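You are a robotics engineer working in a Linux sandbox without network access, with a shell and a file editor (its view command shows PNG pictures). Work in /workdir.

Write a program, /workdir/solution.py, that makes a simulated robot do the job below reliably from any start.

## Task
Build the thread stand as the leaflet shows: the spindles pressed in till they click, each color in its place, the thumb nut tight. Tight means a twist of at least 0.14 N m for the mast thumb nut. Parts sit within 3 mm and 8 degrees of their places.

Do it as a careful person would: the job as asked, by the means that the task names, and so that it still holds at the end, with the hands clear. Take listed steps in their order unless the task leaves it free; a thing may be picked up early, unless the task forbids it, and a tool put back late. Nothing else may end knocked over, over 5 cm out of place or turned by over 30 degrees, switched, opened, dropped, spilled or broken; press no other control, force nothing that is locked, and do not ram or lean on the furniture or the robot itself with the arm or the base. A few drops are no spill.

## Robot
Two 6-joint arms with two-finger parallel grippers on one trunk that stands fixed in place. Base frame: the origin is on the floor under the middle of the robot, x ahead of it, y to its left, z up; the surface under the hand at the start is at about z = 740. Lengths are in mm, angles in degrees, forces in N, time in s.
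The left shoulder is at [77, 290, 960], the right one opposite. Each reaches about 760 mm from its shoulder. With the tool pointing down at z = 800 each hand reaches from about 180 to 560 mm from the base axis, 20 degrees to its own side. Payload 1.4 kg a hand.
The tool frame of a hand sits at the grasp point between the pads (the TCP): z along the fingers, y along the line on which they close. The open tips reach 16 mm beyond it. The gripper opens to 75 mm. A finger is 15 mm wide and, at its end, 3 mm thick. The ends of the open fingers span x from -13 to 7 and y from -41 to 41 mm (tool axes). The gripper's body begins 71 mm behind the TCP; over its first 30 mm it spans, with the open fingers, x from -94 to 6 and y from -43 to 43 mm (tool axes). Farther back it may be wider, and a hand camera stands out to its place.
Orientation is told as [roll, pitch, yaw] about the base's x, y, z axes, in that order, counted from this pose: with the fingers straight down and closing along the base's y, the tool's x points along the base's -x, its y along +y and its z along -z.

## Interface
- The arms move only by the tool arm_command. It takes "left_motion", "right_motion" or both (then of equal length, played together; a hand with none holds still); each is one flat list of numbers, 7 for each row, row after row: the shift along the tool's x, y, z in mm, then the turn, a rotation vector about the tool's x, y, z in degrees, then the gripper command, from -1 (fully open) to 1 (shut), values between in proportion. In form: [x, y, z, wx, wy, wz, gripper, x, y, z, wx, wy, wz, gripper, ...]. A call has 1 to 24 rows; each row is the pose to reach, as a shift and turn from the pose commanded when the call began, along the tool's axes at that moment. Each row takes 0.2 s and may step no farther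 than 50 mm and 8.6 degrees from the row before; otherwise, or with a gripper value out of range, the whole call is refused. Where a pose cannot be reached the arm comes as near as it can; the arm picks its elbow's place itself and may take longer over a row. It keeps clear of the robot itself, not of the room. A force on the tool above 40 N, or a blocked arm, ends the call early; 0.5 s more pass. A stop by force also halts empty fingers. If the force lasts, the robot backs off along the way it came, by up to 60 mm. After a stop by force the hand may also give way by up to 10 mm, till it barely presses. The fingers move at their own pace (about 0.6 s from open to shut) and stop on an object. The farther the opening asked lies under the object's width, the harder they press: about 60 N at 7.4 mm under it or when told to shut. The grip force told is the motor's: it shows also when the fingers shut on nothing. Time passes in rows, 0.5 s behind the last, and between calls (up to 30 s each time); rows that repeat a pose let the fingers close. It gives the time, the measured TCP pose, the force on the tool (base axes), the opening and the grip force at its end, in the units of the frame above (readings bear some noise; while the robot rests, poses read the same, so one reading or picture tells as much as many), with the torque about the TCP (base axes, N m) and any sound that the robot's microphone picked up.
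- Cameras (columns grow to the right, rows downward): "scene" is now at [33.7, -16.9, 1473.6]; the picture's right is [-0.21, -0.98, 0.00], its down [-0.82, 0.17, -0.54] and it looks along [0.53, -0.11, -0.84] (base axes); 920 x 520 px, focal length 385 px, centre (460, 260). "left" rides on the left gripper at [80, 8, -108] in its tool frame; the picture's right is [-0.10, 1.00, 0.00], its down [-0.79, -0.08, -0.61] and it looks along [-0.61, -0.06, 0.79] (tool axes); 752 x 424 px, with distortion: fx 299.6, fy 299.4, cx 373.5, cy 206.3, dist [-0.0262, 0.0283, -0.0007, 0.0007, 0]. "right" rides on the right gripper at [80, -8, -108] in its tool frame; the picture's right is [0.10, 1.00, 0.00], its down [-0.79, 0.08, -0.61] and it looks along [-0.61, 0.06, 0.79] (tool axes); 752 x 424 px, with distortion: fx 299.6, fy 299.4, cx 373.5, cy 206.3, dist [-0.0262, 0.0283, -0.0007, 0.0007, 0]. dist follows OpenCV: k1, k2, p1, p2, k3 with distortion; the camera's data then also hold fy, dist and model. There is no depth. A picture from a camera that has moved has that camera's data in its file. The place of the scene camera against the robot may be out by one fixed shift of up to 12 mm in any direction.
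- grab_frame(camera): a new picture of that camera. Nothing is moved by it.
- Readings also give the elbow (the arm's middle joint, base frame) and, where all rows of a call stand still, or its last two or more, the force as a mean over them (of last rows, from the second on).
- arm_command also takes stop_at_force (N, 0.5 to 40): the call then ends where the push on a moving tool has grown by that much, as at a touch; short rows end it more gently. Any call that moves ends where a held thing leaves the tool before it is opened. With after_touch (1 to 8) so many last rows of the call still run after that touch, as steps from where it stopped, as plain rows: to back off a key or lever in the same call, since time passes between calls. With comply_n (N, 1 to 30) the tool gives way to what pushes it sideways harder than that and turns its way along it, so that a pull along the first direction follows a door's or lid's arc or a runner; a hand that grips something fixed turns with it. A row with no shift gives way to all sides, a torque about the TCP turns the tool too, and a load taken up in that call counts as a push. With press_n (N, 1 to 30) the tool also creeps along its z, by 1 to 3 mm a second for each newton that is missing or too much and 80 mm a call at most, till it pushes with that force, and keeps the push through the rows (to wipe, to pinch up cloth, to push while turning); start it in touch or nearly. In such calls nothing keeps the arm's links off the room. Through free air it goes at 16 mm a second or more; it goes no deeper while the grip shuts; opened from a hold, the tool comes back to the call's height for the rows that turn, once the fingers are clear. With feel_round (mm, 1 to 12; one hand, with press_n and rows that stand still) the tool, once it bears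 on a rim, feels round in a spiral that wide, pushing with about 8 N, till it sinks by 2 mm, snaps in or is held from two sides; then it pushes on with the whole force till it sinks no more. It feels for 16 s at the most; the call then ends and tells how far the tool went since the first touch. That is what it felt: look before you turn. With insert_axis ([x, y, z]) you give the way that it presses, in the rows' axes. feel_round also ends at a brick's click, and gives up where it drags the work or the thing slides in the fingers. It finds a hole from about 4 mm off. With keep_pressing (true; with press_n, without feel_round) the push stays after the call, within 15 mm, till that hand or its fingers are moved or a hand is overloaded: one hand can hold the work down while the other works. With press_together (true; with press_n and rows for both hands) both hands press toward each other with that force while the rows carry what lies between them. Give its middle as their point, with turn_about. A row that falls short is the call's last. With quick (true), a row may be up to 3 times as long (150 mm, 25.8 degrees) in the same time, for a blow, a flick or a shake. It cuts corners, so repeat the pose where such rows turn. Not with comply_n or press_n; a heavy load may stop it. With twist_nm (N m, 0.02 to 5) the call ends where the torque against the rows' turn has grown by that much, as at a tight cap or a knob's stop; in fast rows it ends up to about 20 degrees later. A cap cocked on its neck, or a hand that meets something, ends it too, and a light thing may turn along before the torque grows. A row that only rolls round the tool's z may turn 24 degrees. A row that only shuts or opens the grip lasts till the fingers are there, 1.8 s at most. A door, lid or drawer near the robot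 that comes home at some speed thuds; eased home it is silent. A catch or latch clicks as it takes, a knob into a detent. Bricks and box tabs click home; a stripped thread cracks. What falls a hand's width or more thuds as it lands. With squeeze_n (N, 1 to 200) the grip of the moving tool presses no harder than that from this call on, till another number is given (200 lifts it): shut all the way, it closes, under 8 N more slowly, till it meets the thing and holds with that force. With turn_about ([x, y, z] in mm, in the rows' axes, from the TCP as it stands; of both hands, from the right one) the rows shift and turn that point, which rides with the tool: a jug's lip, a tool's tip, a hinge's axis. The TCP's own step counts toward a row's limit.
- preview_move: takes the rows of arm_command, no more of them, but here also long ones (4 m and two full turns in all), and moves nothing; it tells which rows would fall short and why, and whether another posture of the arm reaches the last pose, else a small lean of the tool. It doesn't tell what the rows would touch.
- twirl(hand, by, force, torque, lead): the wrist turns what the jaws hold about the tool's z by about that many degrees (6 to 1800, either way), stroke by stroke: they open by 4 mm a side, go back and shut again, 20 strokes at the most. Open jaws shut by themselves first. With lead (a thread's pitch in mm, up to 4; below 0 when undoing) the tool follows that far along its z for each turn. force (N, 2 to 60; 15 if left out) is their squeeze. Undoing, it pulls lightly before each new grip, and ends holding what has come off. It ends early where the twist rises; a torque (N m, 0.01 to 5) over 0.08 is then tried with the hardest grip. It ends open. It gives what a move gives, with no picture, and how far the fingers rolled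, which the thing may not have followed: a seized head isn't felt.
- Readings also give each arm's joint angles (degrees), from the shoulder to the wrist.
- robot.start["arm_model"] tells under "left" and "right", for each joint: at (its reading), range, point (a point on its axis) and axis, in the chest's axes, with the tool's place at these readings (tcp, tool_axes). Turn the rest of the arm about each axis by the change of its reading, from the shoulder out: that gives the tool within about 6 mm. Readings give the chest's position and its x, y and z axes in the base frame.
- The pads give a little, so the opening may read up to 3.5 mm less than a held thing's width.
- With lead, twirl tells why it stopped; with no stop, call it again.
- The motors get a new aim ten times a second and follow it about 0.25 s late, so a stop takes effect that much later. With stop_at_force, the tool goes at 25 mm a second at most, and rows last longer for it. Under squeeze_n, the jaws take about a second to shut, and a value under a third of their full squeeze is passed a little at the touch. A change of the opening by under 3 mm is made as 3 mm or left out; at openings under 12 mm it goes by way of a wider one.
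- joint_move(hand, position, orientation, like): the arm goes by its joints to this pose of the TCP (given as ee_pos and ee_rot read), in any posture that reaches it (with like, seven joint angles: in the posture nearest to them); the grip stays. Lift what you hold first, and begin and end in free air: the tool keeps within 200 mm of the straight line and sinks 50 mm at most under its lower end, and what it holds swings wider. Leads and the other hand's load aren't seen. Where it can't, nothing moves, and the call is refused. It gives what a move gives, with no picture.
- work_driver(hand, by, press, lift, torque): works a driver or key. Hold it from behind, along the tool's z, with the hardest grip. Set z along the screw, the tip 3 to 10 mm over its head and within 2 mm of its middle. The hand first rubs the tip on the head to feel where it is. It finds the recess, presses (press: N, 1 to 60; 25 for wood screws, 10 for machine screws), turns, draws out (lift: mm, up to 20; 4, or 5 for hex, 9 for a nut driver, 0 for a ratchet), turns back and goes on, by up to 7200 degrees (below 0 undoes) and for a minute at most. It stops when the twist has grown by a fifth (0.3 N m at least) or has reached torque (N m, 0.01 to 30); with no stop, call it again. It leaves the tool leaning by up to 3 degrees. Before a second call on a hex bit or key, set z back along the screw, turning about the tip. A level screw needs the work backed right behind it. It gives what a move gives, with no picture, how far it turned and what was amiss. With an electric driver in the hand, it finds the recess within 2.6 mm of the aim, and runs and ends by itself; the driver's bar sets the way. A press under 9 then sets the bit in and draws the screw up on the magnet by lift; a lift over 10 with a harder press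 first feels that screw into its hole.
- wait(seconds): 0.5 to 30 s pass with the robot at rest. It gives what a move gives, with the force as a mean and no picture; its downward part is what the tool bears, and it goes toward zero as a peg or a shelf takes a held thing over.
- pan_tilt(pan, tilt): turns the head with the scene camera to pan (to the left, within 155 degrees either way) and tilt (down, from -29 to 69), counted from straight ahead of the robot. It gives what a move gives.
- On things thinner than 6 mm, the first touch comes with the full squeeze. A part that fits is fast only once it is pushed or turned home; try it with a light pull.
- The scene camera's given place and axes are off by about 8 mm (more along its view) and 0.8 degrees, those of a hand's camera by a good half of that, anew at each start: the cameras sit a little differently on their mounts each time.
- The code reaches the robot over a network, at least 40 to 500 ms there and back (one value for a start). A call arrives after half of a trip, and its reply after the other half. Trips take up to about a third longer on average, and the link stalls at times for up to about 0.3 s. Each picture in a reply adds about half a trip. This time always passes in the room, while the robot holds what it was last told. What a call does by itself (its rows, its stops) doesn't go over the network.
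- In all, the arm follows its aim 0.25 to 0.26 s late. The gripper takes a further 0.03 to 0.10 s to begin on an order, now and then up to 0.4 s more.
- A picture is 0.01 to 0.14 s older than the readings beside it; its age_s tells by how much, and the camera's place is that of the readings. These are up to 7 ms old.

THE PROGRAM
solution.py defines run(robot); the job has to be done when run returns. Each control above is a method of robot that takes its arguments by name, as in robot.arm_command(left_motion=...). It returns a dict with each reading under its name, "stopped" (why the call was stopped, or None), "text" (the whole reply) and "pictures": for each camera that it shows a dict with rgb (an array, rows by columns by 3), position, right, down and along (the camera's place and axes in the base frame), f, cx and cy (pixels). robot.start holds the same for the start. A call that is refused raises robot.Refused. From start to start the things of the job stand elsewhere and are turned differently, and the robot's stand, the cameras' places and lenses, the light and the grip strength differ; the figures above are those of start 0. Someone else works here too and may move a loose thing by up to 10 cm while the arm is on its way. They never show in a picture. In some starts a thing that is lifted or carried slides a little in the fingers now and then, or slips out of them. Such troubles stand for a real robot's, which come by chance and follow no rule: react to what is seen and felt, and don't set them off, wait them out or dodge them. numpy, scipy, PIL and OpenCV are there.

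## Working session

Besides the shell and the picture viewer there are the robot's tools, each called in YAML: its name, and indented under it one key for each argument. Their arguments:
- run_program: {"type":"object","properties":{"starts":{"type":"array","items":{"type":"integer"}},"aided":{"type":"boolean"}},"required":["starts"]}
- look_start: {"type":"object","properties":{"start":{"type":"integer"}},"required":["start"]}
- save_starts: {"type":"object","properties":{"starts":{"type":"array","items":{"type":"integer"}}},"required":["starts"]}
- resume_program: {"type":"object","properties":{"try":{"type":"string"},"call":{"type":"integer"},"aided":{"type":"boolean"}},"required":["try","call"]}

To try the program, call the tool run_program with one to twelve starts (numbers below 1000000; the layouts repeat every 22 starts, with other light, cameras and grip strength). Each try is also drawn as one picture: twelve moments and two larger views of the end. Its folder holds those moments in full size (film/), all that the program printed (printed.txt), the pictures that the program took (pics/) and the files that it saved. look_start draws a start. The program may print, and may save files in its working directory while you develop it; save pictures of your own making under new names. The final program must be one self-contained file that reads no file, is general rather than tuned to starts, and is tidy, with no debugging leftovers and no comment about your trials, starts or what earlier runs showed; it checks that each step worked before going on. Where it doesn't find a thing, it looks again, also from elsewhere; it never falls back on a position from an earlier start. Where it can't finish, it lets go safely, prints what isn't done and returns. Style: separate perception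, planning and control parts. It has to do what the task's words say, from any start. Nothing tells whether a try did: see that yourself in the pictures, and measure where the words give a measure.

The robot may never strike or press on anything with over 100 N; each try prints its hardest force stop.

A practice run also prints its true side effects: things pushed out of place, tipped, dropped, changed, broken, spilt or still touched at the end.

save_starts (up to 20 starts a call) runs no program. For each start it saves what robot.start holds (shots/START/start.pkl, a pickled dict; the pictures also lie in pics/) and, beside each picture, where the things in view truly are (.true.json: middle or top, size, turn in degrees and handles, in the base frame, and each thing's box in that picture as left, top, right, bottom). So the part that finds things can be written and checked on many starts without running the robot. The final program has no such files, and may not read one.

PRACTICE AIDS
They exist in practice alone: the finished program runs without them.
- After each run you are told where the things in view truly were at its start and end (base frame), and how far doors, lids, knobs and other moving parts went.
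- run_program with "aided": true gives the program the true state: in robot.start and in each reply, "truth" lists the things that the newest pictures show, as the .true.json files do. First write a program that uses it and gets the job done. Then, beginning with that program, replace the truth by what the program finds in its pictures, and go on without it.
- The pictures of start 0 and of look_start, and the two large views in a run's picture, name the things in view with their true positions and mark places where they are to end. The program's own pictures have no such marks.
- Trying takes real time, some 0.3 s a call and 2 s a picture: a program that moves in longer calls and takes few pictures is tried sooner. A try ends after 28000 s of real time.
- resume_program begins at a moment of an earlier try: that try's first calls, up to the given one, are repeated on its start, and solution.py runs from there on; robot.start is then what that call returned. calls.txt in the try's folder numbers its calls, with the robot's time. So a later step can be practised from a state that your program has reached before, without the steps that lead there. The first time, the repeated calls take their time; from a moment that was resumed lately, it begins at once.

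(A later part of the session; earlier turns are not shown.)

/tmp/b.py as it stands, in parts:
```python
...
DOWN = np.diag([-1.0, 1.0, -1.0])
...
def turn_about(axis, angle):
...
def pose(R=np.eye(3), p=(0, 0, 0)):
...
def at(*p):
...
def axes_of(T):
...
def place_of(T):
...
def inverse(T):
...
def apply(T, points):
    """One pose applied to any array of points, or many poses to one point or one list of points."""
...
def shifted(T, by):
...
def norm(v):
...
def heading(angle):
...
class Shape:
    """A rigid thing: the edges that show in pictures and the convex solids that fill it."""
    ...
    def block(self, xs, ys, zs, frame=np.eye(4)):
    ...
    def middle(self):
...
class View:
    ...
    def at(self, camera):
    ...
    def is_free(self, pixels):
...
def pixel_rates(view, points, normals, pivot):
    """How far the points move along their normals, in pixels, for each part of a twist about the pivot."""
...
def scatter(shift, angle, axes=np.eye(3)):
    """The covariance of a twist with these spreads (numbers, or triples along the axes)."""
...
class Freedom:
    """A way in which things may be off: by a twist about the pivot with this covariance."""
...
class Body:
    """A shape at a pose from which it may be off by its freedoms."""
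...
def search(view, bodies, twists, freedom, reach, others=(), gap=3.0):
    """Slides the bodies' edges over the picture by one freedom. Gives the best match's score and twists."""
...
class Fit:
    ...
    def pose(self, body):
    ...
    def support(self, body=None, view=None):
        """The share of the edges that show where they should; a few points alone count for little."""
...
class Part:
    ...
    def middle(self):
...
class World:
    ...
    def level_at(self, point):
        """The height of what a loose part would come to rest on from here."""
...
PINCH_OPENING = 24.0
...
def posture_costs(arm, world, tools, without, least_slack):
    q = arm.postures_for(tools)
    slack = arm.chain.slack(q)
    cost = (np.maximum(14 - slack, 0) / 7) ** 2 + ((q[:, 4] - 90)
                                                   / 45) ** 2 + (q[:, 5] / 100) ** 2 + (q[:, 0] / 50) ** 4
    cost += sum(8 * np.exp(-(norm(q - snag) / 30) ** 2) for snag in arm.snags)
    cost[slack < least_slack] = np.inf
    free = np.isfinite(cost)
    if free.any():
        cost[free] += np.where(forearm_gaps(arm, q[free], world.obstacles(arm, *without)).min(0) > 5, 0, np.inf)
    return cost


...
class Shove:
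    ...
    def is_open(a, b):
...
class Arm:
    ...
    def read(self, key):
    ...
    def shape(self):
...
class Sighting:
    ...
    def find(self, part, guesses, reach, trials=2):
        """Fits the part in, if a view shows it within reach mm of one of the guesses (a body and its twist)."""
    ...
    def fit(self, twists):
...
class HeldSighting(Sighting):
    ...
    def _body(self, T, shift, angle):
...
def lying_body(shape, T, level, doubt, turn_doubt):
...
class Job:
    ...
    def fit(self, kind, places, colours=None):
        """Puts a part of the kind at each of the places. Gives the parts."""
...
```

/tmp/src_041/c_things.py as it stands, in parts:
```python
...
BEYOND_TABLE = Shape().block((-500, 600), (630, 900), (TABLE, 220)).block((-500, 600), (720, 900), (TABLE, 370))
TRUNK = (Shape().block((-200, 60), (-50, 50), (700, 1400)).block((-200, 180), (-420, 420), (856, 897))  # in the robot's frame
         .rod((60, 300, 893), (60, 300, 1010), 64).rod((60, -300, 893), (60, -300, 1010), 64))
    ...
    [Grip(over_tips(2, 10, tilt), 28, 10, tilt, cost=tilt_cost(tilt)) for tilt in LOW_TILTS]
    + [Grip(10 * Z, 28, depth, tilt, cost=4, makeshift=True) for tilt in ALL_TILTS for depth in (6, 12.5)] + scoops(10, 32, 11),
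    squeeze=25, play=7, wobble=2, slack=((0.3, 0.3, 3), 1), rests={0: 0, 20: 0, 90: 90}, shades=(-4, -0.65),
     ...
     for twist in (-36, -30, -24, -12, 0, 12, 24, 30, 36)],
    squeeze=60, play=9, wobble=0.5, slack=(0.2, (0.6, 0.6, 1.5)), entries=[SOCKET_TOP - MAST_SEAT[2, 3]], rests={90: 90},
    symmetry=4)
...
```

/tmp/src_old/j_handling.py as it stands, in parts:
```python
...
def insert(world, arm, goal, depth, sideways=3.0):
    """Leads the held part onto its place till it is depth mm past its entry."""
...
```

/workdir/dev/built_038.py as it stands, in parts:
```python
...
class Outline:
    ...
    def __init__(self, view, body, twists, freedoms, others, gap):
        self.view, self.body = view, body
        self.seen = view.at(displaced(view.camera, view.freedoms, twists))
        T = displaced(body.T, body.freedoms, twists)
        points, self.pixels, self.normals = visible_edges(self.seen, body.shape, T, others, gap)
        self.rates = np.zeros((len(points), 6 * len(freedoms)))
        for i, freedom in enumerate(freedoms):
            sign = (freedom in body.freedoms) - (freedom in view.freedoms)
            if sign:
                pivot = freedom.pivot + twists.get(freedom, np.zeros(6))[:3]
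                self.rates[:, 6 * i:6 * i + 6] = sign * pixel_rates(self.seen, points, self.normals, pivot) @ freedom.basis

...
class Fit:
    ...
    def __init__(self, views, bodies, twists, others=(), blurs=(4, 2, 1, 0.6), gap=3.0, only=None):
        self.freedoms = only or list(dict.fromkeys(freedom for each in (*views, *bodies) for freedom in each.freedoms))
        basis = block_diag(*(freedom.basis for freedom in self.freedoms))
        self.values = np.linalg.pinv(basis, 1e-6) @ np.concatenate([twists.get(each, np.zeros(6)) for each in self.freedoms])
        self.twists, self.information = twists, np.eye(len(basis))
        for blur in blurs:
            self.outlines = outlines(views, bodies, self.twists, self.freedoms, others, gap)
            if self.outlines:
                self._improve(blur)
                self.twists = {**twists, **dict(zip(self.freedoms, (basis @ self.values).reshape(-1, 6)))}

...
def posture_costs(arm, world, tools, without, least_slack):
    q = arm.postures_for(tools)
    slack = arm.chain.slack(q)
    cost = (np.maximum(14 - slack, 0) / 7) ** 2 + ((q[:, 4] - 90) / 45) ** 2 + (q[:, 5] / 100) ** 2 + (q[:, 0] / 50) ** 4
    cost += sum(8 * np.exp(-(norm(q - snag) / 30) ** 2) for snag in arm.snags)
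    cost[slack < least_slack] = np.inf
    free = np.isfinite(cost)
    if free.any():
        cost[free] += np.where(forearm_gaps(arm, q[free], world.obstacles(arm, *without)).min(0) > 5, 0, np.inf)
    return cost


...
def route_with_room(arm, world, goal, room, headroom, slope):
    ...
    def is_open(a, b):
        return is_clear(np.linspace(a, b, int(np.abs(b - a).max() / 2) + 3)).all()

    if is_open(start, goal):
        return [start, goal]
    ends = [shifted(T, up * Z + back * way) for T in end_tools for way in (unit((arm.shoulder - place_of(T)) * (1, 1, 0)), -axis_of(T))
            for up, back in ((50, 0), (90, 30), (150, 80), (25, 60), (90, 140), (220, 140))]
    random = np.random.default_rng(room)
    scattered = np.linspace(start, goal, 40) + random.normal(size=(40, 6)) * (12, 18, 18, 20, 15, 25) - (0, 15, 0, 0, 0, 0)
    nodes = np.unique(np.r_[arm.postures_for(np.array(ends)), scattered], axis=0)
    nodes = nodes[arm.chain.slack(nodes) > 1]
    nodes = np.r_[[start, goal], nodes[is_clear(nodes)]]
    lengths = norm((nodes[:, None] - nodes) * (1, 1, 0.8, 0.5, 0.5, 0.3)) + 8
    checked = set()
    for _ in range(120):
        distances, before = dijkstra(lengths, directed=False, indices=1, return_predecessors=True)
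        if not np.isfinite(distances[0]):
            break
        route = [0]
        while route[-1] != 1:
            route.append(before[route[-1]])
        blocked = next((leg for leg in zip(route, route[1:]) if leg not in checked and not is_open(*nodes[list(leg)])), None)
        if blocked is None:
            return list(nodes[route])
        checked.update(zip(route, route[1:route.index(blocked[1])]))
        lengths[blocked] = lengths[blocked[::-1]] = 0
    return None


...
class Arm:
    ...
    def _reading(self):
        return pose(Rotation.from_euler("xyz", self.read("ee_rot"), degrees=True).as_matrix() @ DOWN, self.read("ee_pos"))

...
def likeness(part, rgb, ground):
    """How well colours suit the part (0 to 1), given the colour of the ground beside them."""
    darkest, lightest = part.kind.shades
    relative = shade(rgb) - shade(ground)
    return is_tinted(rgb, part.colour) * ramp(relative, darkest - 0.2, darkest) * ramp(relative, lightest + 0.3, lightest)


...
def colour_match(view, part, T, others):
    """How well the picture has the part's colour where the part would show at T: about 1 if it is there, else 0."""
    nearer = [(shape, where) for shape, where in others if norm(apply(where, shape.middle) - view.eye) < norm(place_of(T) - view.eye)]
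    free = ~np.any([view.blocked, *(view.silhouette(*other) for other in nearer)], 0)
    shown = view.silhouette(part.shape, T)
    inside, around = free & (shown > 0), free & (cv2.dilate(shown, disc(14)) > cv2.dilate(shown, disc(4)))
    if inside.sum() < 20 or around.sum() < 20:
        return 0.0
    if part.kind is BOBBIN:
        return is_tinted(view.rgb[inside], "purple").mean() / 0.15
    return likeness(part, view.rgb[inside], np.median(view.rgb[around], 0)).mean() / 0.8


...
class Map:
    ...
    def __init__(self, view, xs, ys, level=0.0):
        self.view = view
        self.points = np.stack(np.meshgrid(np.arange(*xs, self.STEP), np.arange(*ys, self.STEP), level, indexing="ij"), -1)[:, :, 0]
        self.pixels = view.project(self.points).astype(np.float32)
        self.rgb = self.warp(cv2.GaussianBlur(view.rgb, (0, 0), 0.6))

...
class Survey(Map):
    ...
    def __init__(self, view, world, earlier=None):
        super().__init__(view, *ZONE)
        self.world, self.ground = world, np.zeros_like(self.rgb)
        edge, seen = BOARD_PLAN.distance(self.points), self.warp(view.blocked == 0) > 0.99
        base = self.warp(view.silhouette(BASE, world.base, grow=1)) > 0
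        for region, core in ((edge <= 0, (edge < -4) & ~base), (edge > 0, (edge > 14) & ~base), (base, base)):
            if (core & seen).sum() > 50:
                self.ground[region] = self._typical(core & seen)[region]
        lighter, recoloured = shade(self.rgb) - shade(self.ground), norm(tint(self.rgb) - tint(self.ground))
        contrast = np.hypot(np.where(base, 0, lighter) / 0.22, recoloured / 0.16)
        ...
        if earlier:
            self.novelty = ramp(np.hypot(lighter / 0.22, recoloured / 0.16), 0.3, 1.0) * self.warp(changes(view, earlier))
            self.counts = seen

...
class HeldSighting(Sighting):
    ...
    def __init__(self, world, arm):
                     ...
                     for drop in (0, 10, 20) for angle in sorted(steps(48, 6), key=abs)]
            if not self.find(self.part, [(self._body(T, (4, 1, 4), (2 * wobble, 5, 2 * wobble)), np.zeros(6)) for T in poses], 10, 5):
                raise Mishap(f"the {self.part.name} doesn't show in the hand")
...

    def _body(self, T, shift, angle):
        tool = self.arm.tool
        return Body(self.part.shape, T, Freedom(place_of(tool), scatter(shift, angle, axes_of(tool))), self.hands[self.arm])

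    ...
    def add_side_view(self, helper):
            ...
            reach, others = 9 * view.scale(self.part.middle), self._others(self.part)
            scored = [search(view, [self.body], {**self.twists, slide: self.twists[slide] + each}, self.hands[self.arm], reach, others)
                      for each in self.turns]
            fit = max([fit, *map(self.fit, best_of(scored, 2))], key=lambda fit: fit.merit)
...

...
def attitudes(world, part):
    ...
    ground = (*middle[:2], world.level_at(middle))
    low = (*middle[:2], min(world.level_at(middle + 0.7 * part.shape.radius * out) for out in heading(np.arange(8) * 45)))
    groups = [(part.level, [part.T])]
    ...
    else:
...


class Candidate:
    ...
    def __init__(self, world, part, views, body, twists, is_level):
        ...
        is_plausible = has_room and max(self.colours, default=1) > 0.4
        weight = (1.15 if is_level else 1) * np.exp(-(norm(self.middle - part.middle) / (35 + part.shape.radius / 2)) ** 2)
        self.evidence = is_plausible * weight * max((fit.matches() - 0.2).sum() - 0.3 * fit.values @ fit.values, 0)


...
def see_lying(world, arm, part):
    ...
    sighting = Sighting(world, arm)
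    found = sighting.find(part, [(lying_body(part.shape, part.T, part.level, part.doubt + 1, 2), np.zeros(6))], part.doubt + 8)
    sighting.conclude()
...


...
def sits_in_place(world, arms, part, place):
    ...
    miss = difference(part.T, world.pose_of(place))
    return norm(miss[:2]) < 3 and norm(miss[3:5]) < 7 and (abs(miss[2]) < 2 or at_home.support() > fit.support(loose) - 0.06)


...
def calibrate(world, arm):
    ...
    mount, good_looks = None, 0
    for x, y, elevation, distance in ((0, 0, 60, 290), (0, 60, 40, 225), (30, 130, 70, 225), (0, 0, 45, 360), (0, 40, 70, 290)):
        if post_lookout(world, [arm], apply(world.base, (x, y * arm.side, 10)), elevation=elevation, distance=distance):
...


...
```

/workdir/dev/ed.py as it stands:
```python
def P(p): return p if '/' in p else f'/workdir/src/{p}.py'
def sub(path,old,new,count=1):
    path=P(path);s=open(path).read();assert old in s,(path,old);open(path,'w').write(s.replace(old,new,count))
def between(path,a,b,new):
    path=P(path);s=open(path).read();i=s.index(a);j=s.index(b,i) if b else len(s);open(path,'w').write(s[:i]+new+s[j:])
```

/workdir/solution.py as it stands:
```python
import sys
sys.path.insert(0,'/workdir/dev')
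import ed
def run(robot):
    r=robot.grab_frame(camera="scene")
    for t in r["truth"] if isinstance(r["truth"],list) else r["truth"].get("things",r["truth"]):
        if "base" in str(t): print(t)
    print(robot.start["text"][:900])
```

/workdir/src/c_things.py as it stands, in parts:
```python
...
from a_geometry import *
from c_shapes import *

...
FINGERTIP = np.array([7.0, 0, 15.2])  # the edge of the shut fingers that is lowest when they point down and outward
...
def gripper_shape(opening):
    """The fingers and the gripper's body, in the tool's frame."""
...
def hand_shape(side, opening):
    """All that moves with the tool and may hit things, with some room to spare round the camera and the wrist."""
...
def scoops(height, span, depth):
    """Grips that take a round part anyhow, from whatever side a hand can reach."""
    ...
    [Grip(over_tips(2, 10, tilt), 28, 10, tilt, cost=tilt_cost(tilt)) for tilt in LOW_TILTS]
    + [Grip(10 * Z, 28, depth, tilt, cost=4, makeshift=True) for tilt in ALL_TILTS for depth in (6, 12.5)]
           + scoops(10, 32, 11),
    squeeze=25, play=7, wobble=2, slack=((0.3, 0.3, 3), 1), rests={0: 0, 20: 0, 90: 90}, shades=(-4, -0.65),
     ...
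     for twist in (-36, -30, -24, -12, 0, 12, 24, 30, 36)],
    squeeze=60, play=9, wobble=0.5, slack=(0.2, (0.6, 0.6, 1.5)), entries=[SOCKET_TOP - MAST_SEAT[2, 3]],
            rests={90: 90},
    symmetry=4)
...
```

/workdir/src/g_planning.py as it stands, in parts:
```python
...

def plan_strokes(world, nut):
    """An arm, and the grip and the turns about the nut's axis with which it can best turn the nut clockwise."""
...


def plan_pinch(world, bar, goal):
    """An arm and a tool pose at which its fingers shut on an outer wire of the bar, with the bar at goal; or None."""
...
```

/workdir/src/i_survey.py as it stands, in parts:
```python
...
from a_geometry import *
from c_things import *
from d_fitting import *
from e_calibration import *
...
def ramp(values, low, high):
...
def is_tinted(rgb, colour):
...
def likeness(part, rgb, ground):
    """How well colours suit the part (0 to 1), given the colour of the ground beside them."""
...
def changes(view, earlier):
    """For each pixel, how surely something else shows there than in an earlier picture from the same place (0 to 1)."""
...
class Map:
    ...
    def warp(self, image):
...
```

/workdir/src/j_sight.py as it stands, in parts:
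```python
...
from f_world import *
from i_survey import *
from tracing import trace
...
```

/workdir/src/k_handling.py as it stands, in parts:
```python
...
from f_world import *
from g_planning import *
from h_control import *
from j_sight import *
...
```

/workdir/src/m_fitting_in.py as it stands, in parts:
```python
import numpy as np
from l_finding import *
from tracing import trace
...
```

```bash
cd /workdir && python3 - <<'EOF'
import sys,re
sys.path.insert(0,'dev')
from ed import *
def rsub(f,old,new):
    "whitespace-insensitive"
    p=P(f);s=open(p).read();pat=r'\s+'.join(map(re.escape,old.split()))
    assert len(re.findall(pat,s))==1,(f,old);open(p,'w').write(re.sub(pat,lambda m:new,s))
rsub('c_things','''TRUNK = (Shape().block((-200, 60), (-50, 50), (700, 1400)).block((-200, 180), (-420, 420), (856, 897))  # in the robot's frame''',
'''TRUNK = (Shape().block((-200, 60), (-50, 50), (700, 1400))  # in the robot's frame
         .block((-200, 180), (-420, 420), (856, 897))''')
rsub('c_things','''for depth in (6, 12.5)] + scoops(10, 32, 11),''','''for depth in (6, 12.5)]
    + scoops(10, 32, 11),''')
rsub('c_things','''MAST_SEAT[2, 3]], rests={90: 90},''','''MAST_SEAT[2, 3]],
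    rests={90: 90},''')
rsub('d_fitting','''self.rates[:, 6 * i:6 * i + 6] = sign * pixel_rates(self.seen, points, self.normals, pivot) @ freedom.basis''',
'''rates = sign * pixel_rates(self.seen, points, self.normals, pivot)
                self.rates[:, 6 * i:6 * i + 6] = rates @ freedom.basis''')
rsub('d_fitting','''self.values = np.linalg.pinv(basis, 1e-6) @ np.concatenate([twists.get(each, np.zeros(6)) for each in self.freedoms])''',
'''stacked = np.concatenate([twists.get(each, np.zeros(6)) for each in self.freedoms])
        self.values = np.linalg.pinv(basis, 1e-6) @ stacked''')
rsub('g_planning','''cost = (np.maximum(14 - slack, 0) / 7) ** 2 + ((q[:, 4] - 90) / 45) ** 2 + (q[:, 5] / 100) ** 2 + (q[:, 0] / 50) ** 4''',
'''cost = (np.maximum(14 - slack, 0) / 7) ** 2
    cost += ((q[:, 4] - 90) / 45) ** 2 + (q[:, 5] / 100) ** 2 + (q[:, 0] / 50) ** 4''')
rsub('g_planning','''tools = pose(turn_about(Z, azimuths) @ turn_about(X, leans) @ turn_about(-Y, tilts) @ DOWN, tip) @ at(*-FINGERTIP)
 costs = (leans / 25) ** 2 + np.where(gripper_shape(0).gaps(tools, part.shape, part.T, 2.0) > (-3 if load else 1), 0, np.inf)
 crowding = np.zeros(len(tools))''',
'''axes = turn_about(Z, azimuths) @ turn_about(X, leans) @ turn_about(-Y, tilts) @ DOWN
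        tools = pose(axes, tip) @ at(*-FINGERTIP)
        is_clear = gripper_shape(0).gaps(tools, part.shape, part.T, 2.0) > (-3 if load else 1)
        costs, crowding = np.where(is_clear, (leans / 25) ** 2, np.inf), np.zeros(len(tools))''')
rsub('g_planning','''hand, station = hand_shape(arm.side, PINCH_OPENING if rise else 0), shifted(tools[free], share * way + rise * Z)''',
'''hand = hand_shape(arm.side, PINCH_OPENING if rise else 0)
                station = shifted(tools[free], share * way + rise * Z)''')
rsub('g_planning','''room = sum(np.min([shape.distance(apply(inverse(T), points + height * Z)) for shape, T, _ in things], 0).clip(0, enough)
 for height, enough in ((0, 40), (60, 90)))''',
'''room = 0
    for height, enough in ((0, 40), (60, 90)):
        gaps = [shape.distance(apply(inverse(T), points + height * Z)) for shape, T, _ in things]
        room += np.min(gaps, 0).clip(0, enough)''')
rsub('g_planning','''scattered = np.linspace(start, goal, 40) + random.normal(size=(40, 6)) * (12, 18, 18, 20, 15, 25) - (0, 15, 0, 0, 0, 0)''',
'''detours = random.normal(size=(40, 6)) * (12, 18, 18, 20, 15, 25) - (0, 15, 0, 0, 0, 0)
    scattered = np.linspace(start, goal, 40) + detours''')
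rsub('g_planning','''blocked = next((leg for leg in zip(route, route[1:]) if leg not in checked and not is_open(*nodes[list(leg)])), None)''',
'''unchecked = (leg for leg in zip(route, route[1:]) if leg not in checked)
        blocked = next((leg for leg in unchecked if not is_open(*nodes[list(leg)])), None)''')
rsub('h_control','''return pose(Rotation.from_euler("xyz", self.read("ee_rot"), degrees=True).as_matrix() @ DOWN, self.read("ee_pos"))''',
'''turn = Rotation.from_euler("xyz", self.read("ee_rot"), degrees=True).as_matrix()
        return pose(turn @ DOWN, self.read("ee_pos"))''')
rsub('i_survey','''return is_tinted(rgb, part.colour) * ramp(relative, darkest - 0.2, darkest) * ramp(relative, lightest + 0.3, lightest)''',
'''shade = ramp(relative, darkest - 0.2, darkest) * ramp(relative, lightest + 0.3, lightest)
    return is_tinted(rgb, part.colour) * shade''')
rsub('i_survey','''nearer = [(shape, where) for shape, where in others if norm''','''nearer = [(shape, where) for shape, where in others
              if norm''')
rsub('i_survey','''self.points = np.stack(np.meshgrid(np.arange(*xs, self.STEP), np.arange(*ys, self.STEP), level, indexing="ij"), -1)[:, :, 0]''',
'''mesh = np.meshgrid(np.arange(*xs, self.STEP), np.arange(*ys, self.STEP), level, indexing="ij")
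        self.points = np.stack(mesh, -1)[:, :, 0]''')
rsub('i_survey','''self.novelty = ramp(np.hypot(lighter / 0.22, recoloured / 0.16), 0.3, 1.0) * self.warp(changes(view, earlier))''',
'''unlikeness = np.hypot(lighter / 0.22, recoloured / 0.16)
            self.novelty = ramp(unlikeness, 0.3, 1.0) * self.warp(changes(view, earlier))''')
rsub('i_survey','''evidence = np.float32(self.novelty * np.maximum(likeness(part, self.rgb, self.ground), self.least_likeness) * weights)''',
'''alike = np.maximum(likeness(part, self.rgb, self.ground), self.least_likeness)
        evidence = np.float32(self.novelty * alike * weights)''')
rsub('j_sight','''if not self.find(self.part, [(self._body(T, (4, 1, 4), (2 * wobble, 5, 2 * wobble)), np.zeros(6)) for T in poses], 10, 5):''',
'''guesses = [(self._body(T, (4, 1, 4), (2 * wobble, 5, 2 * wobble)), np.zeros(6)) for T in poses]
            if not self.find(self.part, guesses, 10, 5):''')
rsub('j_sight','''return Body(self.part.shape, T, Freedom(place_of(tool), scatter(shift, angle, axes_of(tool))), self.hands[self.arm])''',
'''slide = Freedom(place_of(tool), scatter(shift, angle, axes_of(tool)))
        return Body(self.part.shape, T, slide, self.hands[self.arm])''')
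rsub('j_sight','''scored = [search(view, [self.body], {**self.twists, slide: self.twists[slide] + each}, self.hands[self.arm], reach, others)
 for each in self.turns]''',
'''starts = [{**self.twists, slide: self.twists[slide] + each} for each in self.turns]
            scored = [search(view, [self.body], start, self.hands[self.arm], reach, others) for start in starts]''')
rsub('j_sight','''low = (*middle[:2], min(world.level_at(middle + 0.7 * part.shape.radius * out) for out in heading(np.arange(8) * 45)))''',
'''ring = middle + 0.7 * part.shape.radius * heading(np.arange(8) * 45)
    low = (*middle[:2], min(world.level_at(point) for point in ring))''')
rsub('j_sight','''weight = (1.15 if is_level else 1) * np.exp(-(norm(self.middle - part.middle) / (35 + part.shape.radius / 2)) ** 2)''',
'''stray = norm(self.middle - part.middle) / (35 + part.shape.radius / 2)
        weight = (1.15 if is_level else 1) * np.exp(-stray ** 2)''')
rsub('j_sight','''return support > 0.38 and self.lead > (0.27 if is_slender and support < 0.52 else 0.08 if len(self.views) == 2 else 0.02)''',
'''least_lead = 0.27 if is_slender and support < 0.52 else 0.08 if len(self.views) == 2 else 0.02
        return support > 0.38 and self.lead > least_lead''')
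rsub('j_sight','''found = sighting.find(part, [(lying_body(part.shape, part.T, part.level, part.doubt + 1, 2), np.zeros(6))], part.doubt + 8)''',
'''body = lying_body(part.shape, part.T, part.level, part.doubt + 1, 2)
    found = sighting.find(part, [(body, np.zeros(6))], part.doubt + 8)''')
rsub('j_sight','''return norm(miss[:2]) < 3 and norm(miss[3:5]) < 7 and (abs(miss[2]) < 2 or at_home.support() > fit.support(loose) - 0.06)''',
'''is_down = abs(miss[2]) < 2 or at_home.support() > fit.support(loose) - 0.06
    return is_down and norm(miss[:2]) < 3 and norm(miss[3:5]) < 7''')
rsub('l_finding','''for x, y, elevation, distance in ((0, 0, 60, 290), (0, 60, 40, 225), (30, 130, 70, 225), (0, 0, 45, 360), (0, 40, 70, 290)):''',
'''looks = ((0, 0, 60, 290), (0, 60, 40, 225), (30, 130, 70, 225), (0, 0, 45, 360), (0, 40, 70, 290))
    for x, y, elevation, distance in looks:''')
EOF
python3 dev/build.py /tmp/b.py; sed -n '88,95p;243,252p' src/c_things.py; sed -n '186,198p;228,235p' src/d_fitting.py; sed -n '88,99p' src/n_job.py; grep -n "alike\|mesh\b\|shade\b\|unlikeness\|cells\|is_typical" src/i_survey.py | cut -c1-100
```

```text
unused: []
3087 lines; longest 120
    BEARERS.block(bearer_xs, (bearer_y - 3.5, bearer_y + 3.5), (0, 8))
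TABLE_TOP = Shape().block((-900, 900), (-1200, 1200), (TABLE - 100, TABLE))
BEYOND_TABLE = Shape().block((-500, 600), (630, 900), (TABLE, 220)).block((-500, 600), (720, 900), (TABLE, 370))
TRUNK = (Shape().block((-200, 60), (-50, 50), (700, 1400))  # in the robot's frame
         .block((-200, 180), (-420, 420), (856, 897))
         .rod((60, 300, 893), (60, 300, 1010), 64).rod((60, -300, 893), (60, -300, 1010), 64))


    [Grip(height * Z, 12, depth, tilt, twist=twist,
          cost=((tilt - 60) / 40) ** 2 + (twist / 25) ** 2 + abs(height - 95) / 40 + (depth - 5) / 8)
     for tilt in range(50, 131, 10) for height in (75, 95, 112, 130) for depth in (5, 10, 12)
     for twist in (-36, -30, -24, -12, 0, 12, 24, 30, 36)],
    squeeze=60, play=9, wobble=0.5, slack=(0.2, (0.6, 0.6, 1.5)), entries=[SOCKET_TOP - MAST_SEAT[2, 3]],
    rests={90: 90},
    symmetry=4)
BAR = Kind(
    "guide bar",
    bar_shape(),
        T = displaced(body.T, body.freedoms, twists)
        points, self.pixels, self.normals = visible_edges(self.seen, body.shape, T, others, gap)
        self.rates = np.zeros((len(points), 6 * len(freedoms)))
        for i, freedom in enumerate(freedoms):
            sign = (freedom in body.freedoms) - (freedom in view.freedoms)
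            if sign:
                pivot = freedom.pivot + twists.get(freedom, np.zeros(6))[:3]
                rates = sign * pixel_rates(self.seen, points, self.normals, pivot)
                self.rates[:, 6 * i:6 * i + 6] = rates @ freedom.basis

    @property
    def swell(self):
        outward = ((self.pixels - self.pixels.mean(0)) * self.normals).sum(1)
    def __init__(self, views, bodies, twists, others=(), blurs=(4, 2, 1, 0.6), gap=3.0, only=None):
        self.freedoms = only or list(dict.fromkeys(freedom for each in (*views, *bodies) for freedom in each.freedoms))
        basis = block_diag(*(freedom.basis for freedom in self.freedoms))
        stacked = np.concatenate([twists.get(each, np.zeros(6)) for each in self.freedoms])
        self.values = np.linalg.pinv(basis, 1e-6) @ stacked
        self.twists, self.information = twists, np.eye(len(basis))
        for blur in blurs:
            self.outlines = outlines(views, bodies, self.twists, self.freedoms, others, gap)
        """Puts a part of the kind at each of the places. Gives the parts."""
        parts = []
        for place, colour in zip(places, colours or [None] * len(places)):
            candidates = [part for part in self.world.parts if part.kind is kind and part.colour == colour
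                          and not part.place]
            part = min(candidates, key=lambda part: (part not in self.awkward, part.T is None, -part.whereabouts[1]))
            self.awkward = [other for other in self.awkward if other is not part
                            and not self.persist(self.move_aside, other)]
            self.persist(self.install, part, place)
            parts.append(part)
            trace("step", self, part.name)
        self.to_do.pop(0)
17:def shade(rgb):
47:    relative = shade(rgb) - shade(ground)
48:    shade = ramp(relative, darkest - 0.2, darkest) * ramp(relative, lightest + 0.3, lightest)
49:    return is_tinted(rgb, part.colour) * shade
110:        mesh = np.meshgrid(np.arange(*xs, self.STEP), np.arange(*ys, self.STEP), level, indexing
111:        self.points = np.stack(mesh, -1)[:, :, 0]
137:        lighter, recoloured = shade(self.rgb) - shade(self.ground), norm(tint(self.rgb) - tint(s
144:            unlikeness = np.hypot(lighter / 0.22, recoloured / 0.16)
145:            self.novelty = ramp(unlikeness, 0.3, 1.0) * self.warp(changes(view, earlier))
150:        is_typical = norm(tint(self.rgb) - tint(np.median(self.rgb[mask], 0))) < 0.15
151:        weights = np.float32(mask & is_typical)[..., None] + 1e-6
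172:        alike = np.maximum(likeness(part, self.rgb, self.ground), self.least_likeness)
173:        evidence = np.float32(self.novelty * alike * weights)
196:            cells = np.int32(np.rint(apply(T, corners)[:, 1::-1] / self.STEP + reach))
197:            cv2.fillConvexPoly(kernel, cv2.convexHull(cells), 1)
```

```bash
cd /workdir && export OMP_NUM_THREADS=1 OPENBLAS_NUM_THREADS=1 && python3 - <<'EOF'
import sys,re
sys.path.insert(0,'dev')
from ed import *
sub('i_survey','''    shade = ramp(relative, darkest - 0.2, darkest) * ramp(relative, lightest + 0.3, lightest)
    return is_tinted(rgb, part.colour) * shade''','''    in_range = ramp(relative, darkest - 0.2, darkest) * ramp(relative, lightest + 0.3, lightest)
    return is_tinted(rgb, part.colour) * in_range''')
sub('c_things','''    rests={90: 90},
    symmetry=4)''','''    rests={90: 90}, symmetry=4)''')
EOF
python3 dev/build.py /tmp/b.py; cat > dev/lint.py <<'EOF'
"shadowed globals, undefined names, unused locals"
import symtable,sys,builtins,ast
src=open(sys.argv[1]).read();top=symtable.symtable(src,'b','exec');G={s.get_name() for s in top.get_symbols() if s.is_assigned() or s.is_imported()}
def used_below(t,n): return any((n in c.get_identifiers() and c.lookup(n).is_free()) for c in t.get_children())
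def walk(t):
    for s in t.get_symbols():
        n=s.get_name()
        if str(t.get_type()).lower().endswith('function'):
            if s.is_local() and n in G: print('shadow',t.get_name(),t.get_lineno(),n)
            if s.is_local() and not s.is_referenced() and not used_below(t,n) and n not in('_','self','.0'): print('unused',t.get_name(),t.get_lineno(),n)
        if s.is_global() and n not in G and not hasattr(builtins,n): print('undefined',t.get_name(),t.get_lineno(),n)
    for c in t.get_children(): walk(c)
walk(top)
EOF
python3 dev/lint.py /tmp/b.py; python3 /tmp/t2.py; head -20 /tmp/b.py
```

```text
unused: []
3086 lines; longest 120
shadow nudged 81 twist
shadow moved 86 twist
shadow tool_pose 153 tilt
shadow solve 188 lean
unused rod 237 radius
unused rectangle 247 xs
unused rectangle 247 ys
unused rectangle 247 z
unused box 250 x
shadow box 250 y
unused box 250 y
shadow hides 290 enter
unused distance 326 columns
shadow gaps 332 y
unused gripper_shape 369 side
shadow gripper_shape 369 y
shadow __init__ 449 depth
shadow __init__ 449 tilt
shadow __init__ 449 lean
shadow __init__ 449 cant
shadow __init__ 449 twist
shadow __init__ 449 cost
shadow scoops 462 height
unused scoops 462 height
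unused scoops 462 span
shadow scoops 462 depth
unused scoops 462 depth
shadow scoops 462 tilt
shadow scoops 462 lean
shadow over_tips 468 height
shadow over_tips 468 depth
shadow over_tips 468 tilt
shadow depth_for 473 overlap
shadow depth_for 473 tilt
shadow tilt_cost 479 tilt
shadow resting 515 tilt
shadow usual_rests 518 tilt
shadow _distorted 629 y
shadow is_free 667 height
shadow colours 673 grid
shadow best_shift 735 height
unused outlines 798 twists
unused outlines 798 freedoms
unused outlines 798 others
unused outlines 798 gap
unused outlines 798 placed
unused genexpr 810 name
shadow learn 958 twist
shadow find_camera_mount 967 depth
unused anchor 978 sight
unused anchor 978 reach
shadow anchor 978 depth
shadow anchor 978 twist
shadow level_at 1057 y
unused placed 1078 without
unused grippers 1087 without
shadow cheapest 1115 cost
unused forearm_gaps 1125 points
shadow posture_costs 1131 cost
shadow crowding_costs 1144 cost
shadow holding_costs 1157 cost
unused plan_staging 1233 handy
shadow plan_staging 1233 tilt
unused plan_staging 1233 lying
unused plan_transfer 1257 goal
unused plan_transfer 1257 rise
unused plan_parting 1284 is_urgent
unused plan_parting 1284 azimuths
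unused plan_parting 1284 spots
shadow plan_parting 1284 tilt
shadow plan_parting 1284 height
unused reach_to 1295 points
shadow handiness 1346 height
unused handiness 1346 height
shadow plan_push 1356 height
shadow genexpr 1366 cost
shadow plan_strokes 1375 tilt
shadow plan_strokes 1375 run
shadow plan_pinch 1394 y
shadow plan_pinch 1394 tilt
shadow plan_pinch 1394 lean
shadow plan_pinch 1394 cost
unused plan_lookout 1407 probe
unused route_with_room 1435 headroom
unused gaps 1445 tools
shadow _reading 1558 turn
shadow nudge 1657 twist
shadow correct 1675 twist
unused patches 1801 labels
unused read_leaflet 1947 along
unused read_leaflet 1947 across
unused read_leaflet 1947 thirds
shadow read_leaflet 1947 y
shadow find 2030 twist
unused __init__ 2068 known
unused __init__ 2068 down
unused add_side_view 2098 slide
unused add_side_view 2098 reach
unused add_side_view 2098 others
unused attitudes 2124 ground
unused attitudes 2124 low
unused attitudes 2124 flat
shadow attitudes 2124 tilt
unused attitudes 2124 slope
unused add 2178 spreads
unused lead 2196 widest
shadow sits_in_place 2247 height
unused seen_in_place 2263 fit
unused post_lookout 2302 target
unused post_lookout 2302 wishes
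shadow post_lookout 2302 cost
unused post_lookout 2302 cost
shadow raised 2392 height
shadow survey_room 2451 tilt
shadow calibrate 2491 y
shadow unseen_parts 2611 height
unused unseen_parts 2611 shown
shadow genexpr 2614 height
shadow holding_at 2664 height
shadow slide_home 2699 height
unused get_ready 2925 stand
unused fit 2974 kind
unused fit 2974 colour
041_start87 cone holder [244. -63.   3.] right [-36. -48.  -0.] cost 1.5 tilt 57 az 11 lean -30 gap 10.7 slack 10
041_start88 cone holder [226. 168.   3.] left [-19.  52.   0.] cost 2.0 tilt 60 az -9 lean -30 gap 9.1 slack 9
041_start94 cone holder [227. 100.   3.] left [-19.  35.   0.] cost 1.3 tilt 59 az -21 lean 0 gap 22.1 slack 7
"""Builds the thread stand as its leaflet shows.

The file goes from geometry and models through perception and planning to control; the job itself comes last.
"""

import copy
from contextlib import suppress
from functools import cached_property, lru_cache
from itertools import permutations, product

import cv2
import numpy as np
from scipy.linalg import block_diag
from scipy.sparse.csgraph import dijkstra
from scipy.spatial import ConvexHull
from scipy.spatial.transform import Rotation

# ======================================================================== geometry
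# Poses are 4x4 matrices, or arrays of them. Lengths are in mm, angles in degrees.
```

```bash
cd /workdir && export OMP_NUM_THREADS=1 OPENBLAS_NUM_THREADS=1 && sed -n '290,303p;673,679p' /tmp/b.py
```

```text
    def hides(self, eye, points, margin=-0.5):
        """Which of the points lie behind a solid, grown by margin, as seen from eye."""
        hidden = np.zeros(len(points), bool)
        if not self.solids or not (norm(np.cross(unit(points - eye), self.middle - eye)) < self.radius + 1).any():
            return hidden
        for planes in self.solids:
            outside = planes[:, :3] @ eye + planes[:, 3] - margin
            rate = (points - eye) @ planes[:, :3].T
            reach = -outside / np.where(np.abs(rate) < 1e-9, 1e-9, rate)
            enter = np.where(rate < 0, reach, 0).max(1)
            hidden |= enter < np.where(rate >= 0, reach, 1).min(1).clip(max=1)
        return hidden

    @cached_property
    def colours(self, pixels):
        pixels = np.asarray(pixels, np.float32)
        grid = pixels.reshape(len(pixels), -1, 2)
        values = cv2.remap(self.light, grid, None, cv2.INTER_LINEAR, borderMode=cv2.BORDER_REPLICATE)
        return values.reshape(*pixels.shape[:-1], 3)

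    def edge_maps(self):
```

```bash
cd /workdir && export OMP_NUM_THREADS=1 OPENBLAS_NUM_THREADS=1 && python3 - <<'EOF'
import sys,re
sys.path.insert(0,'dev')
from ed import *
sub('c_shapes','enter = np.where','inward = np.where');sub('c_shapes','hidden |= enter <','hidden |= inward <')
sub('d_fitting','grid = pixels.reshape','rows = pixels.reshape');sub('d_fitting','self.light, grid, None','self.light, rows, None')
s=open(P('g_planning')).read();i=s.index('def plan_strokes');j=s.index('def plan_pinch')
open(P('g_planning'),'w').write(s[:i]+re.sub(r'\brun\b','arc',s[i:j])+s[j:])
EOF
python3 dev/build.py; python3 dev/lint.py solution.py | grep undefined; python3 -c "import solution"; cp solution.py dev/built_044.py; rm -rf __pycache__
```

```text
unused: []
3086 lines; longest 120
```

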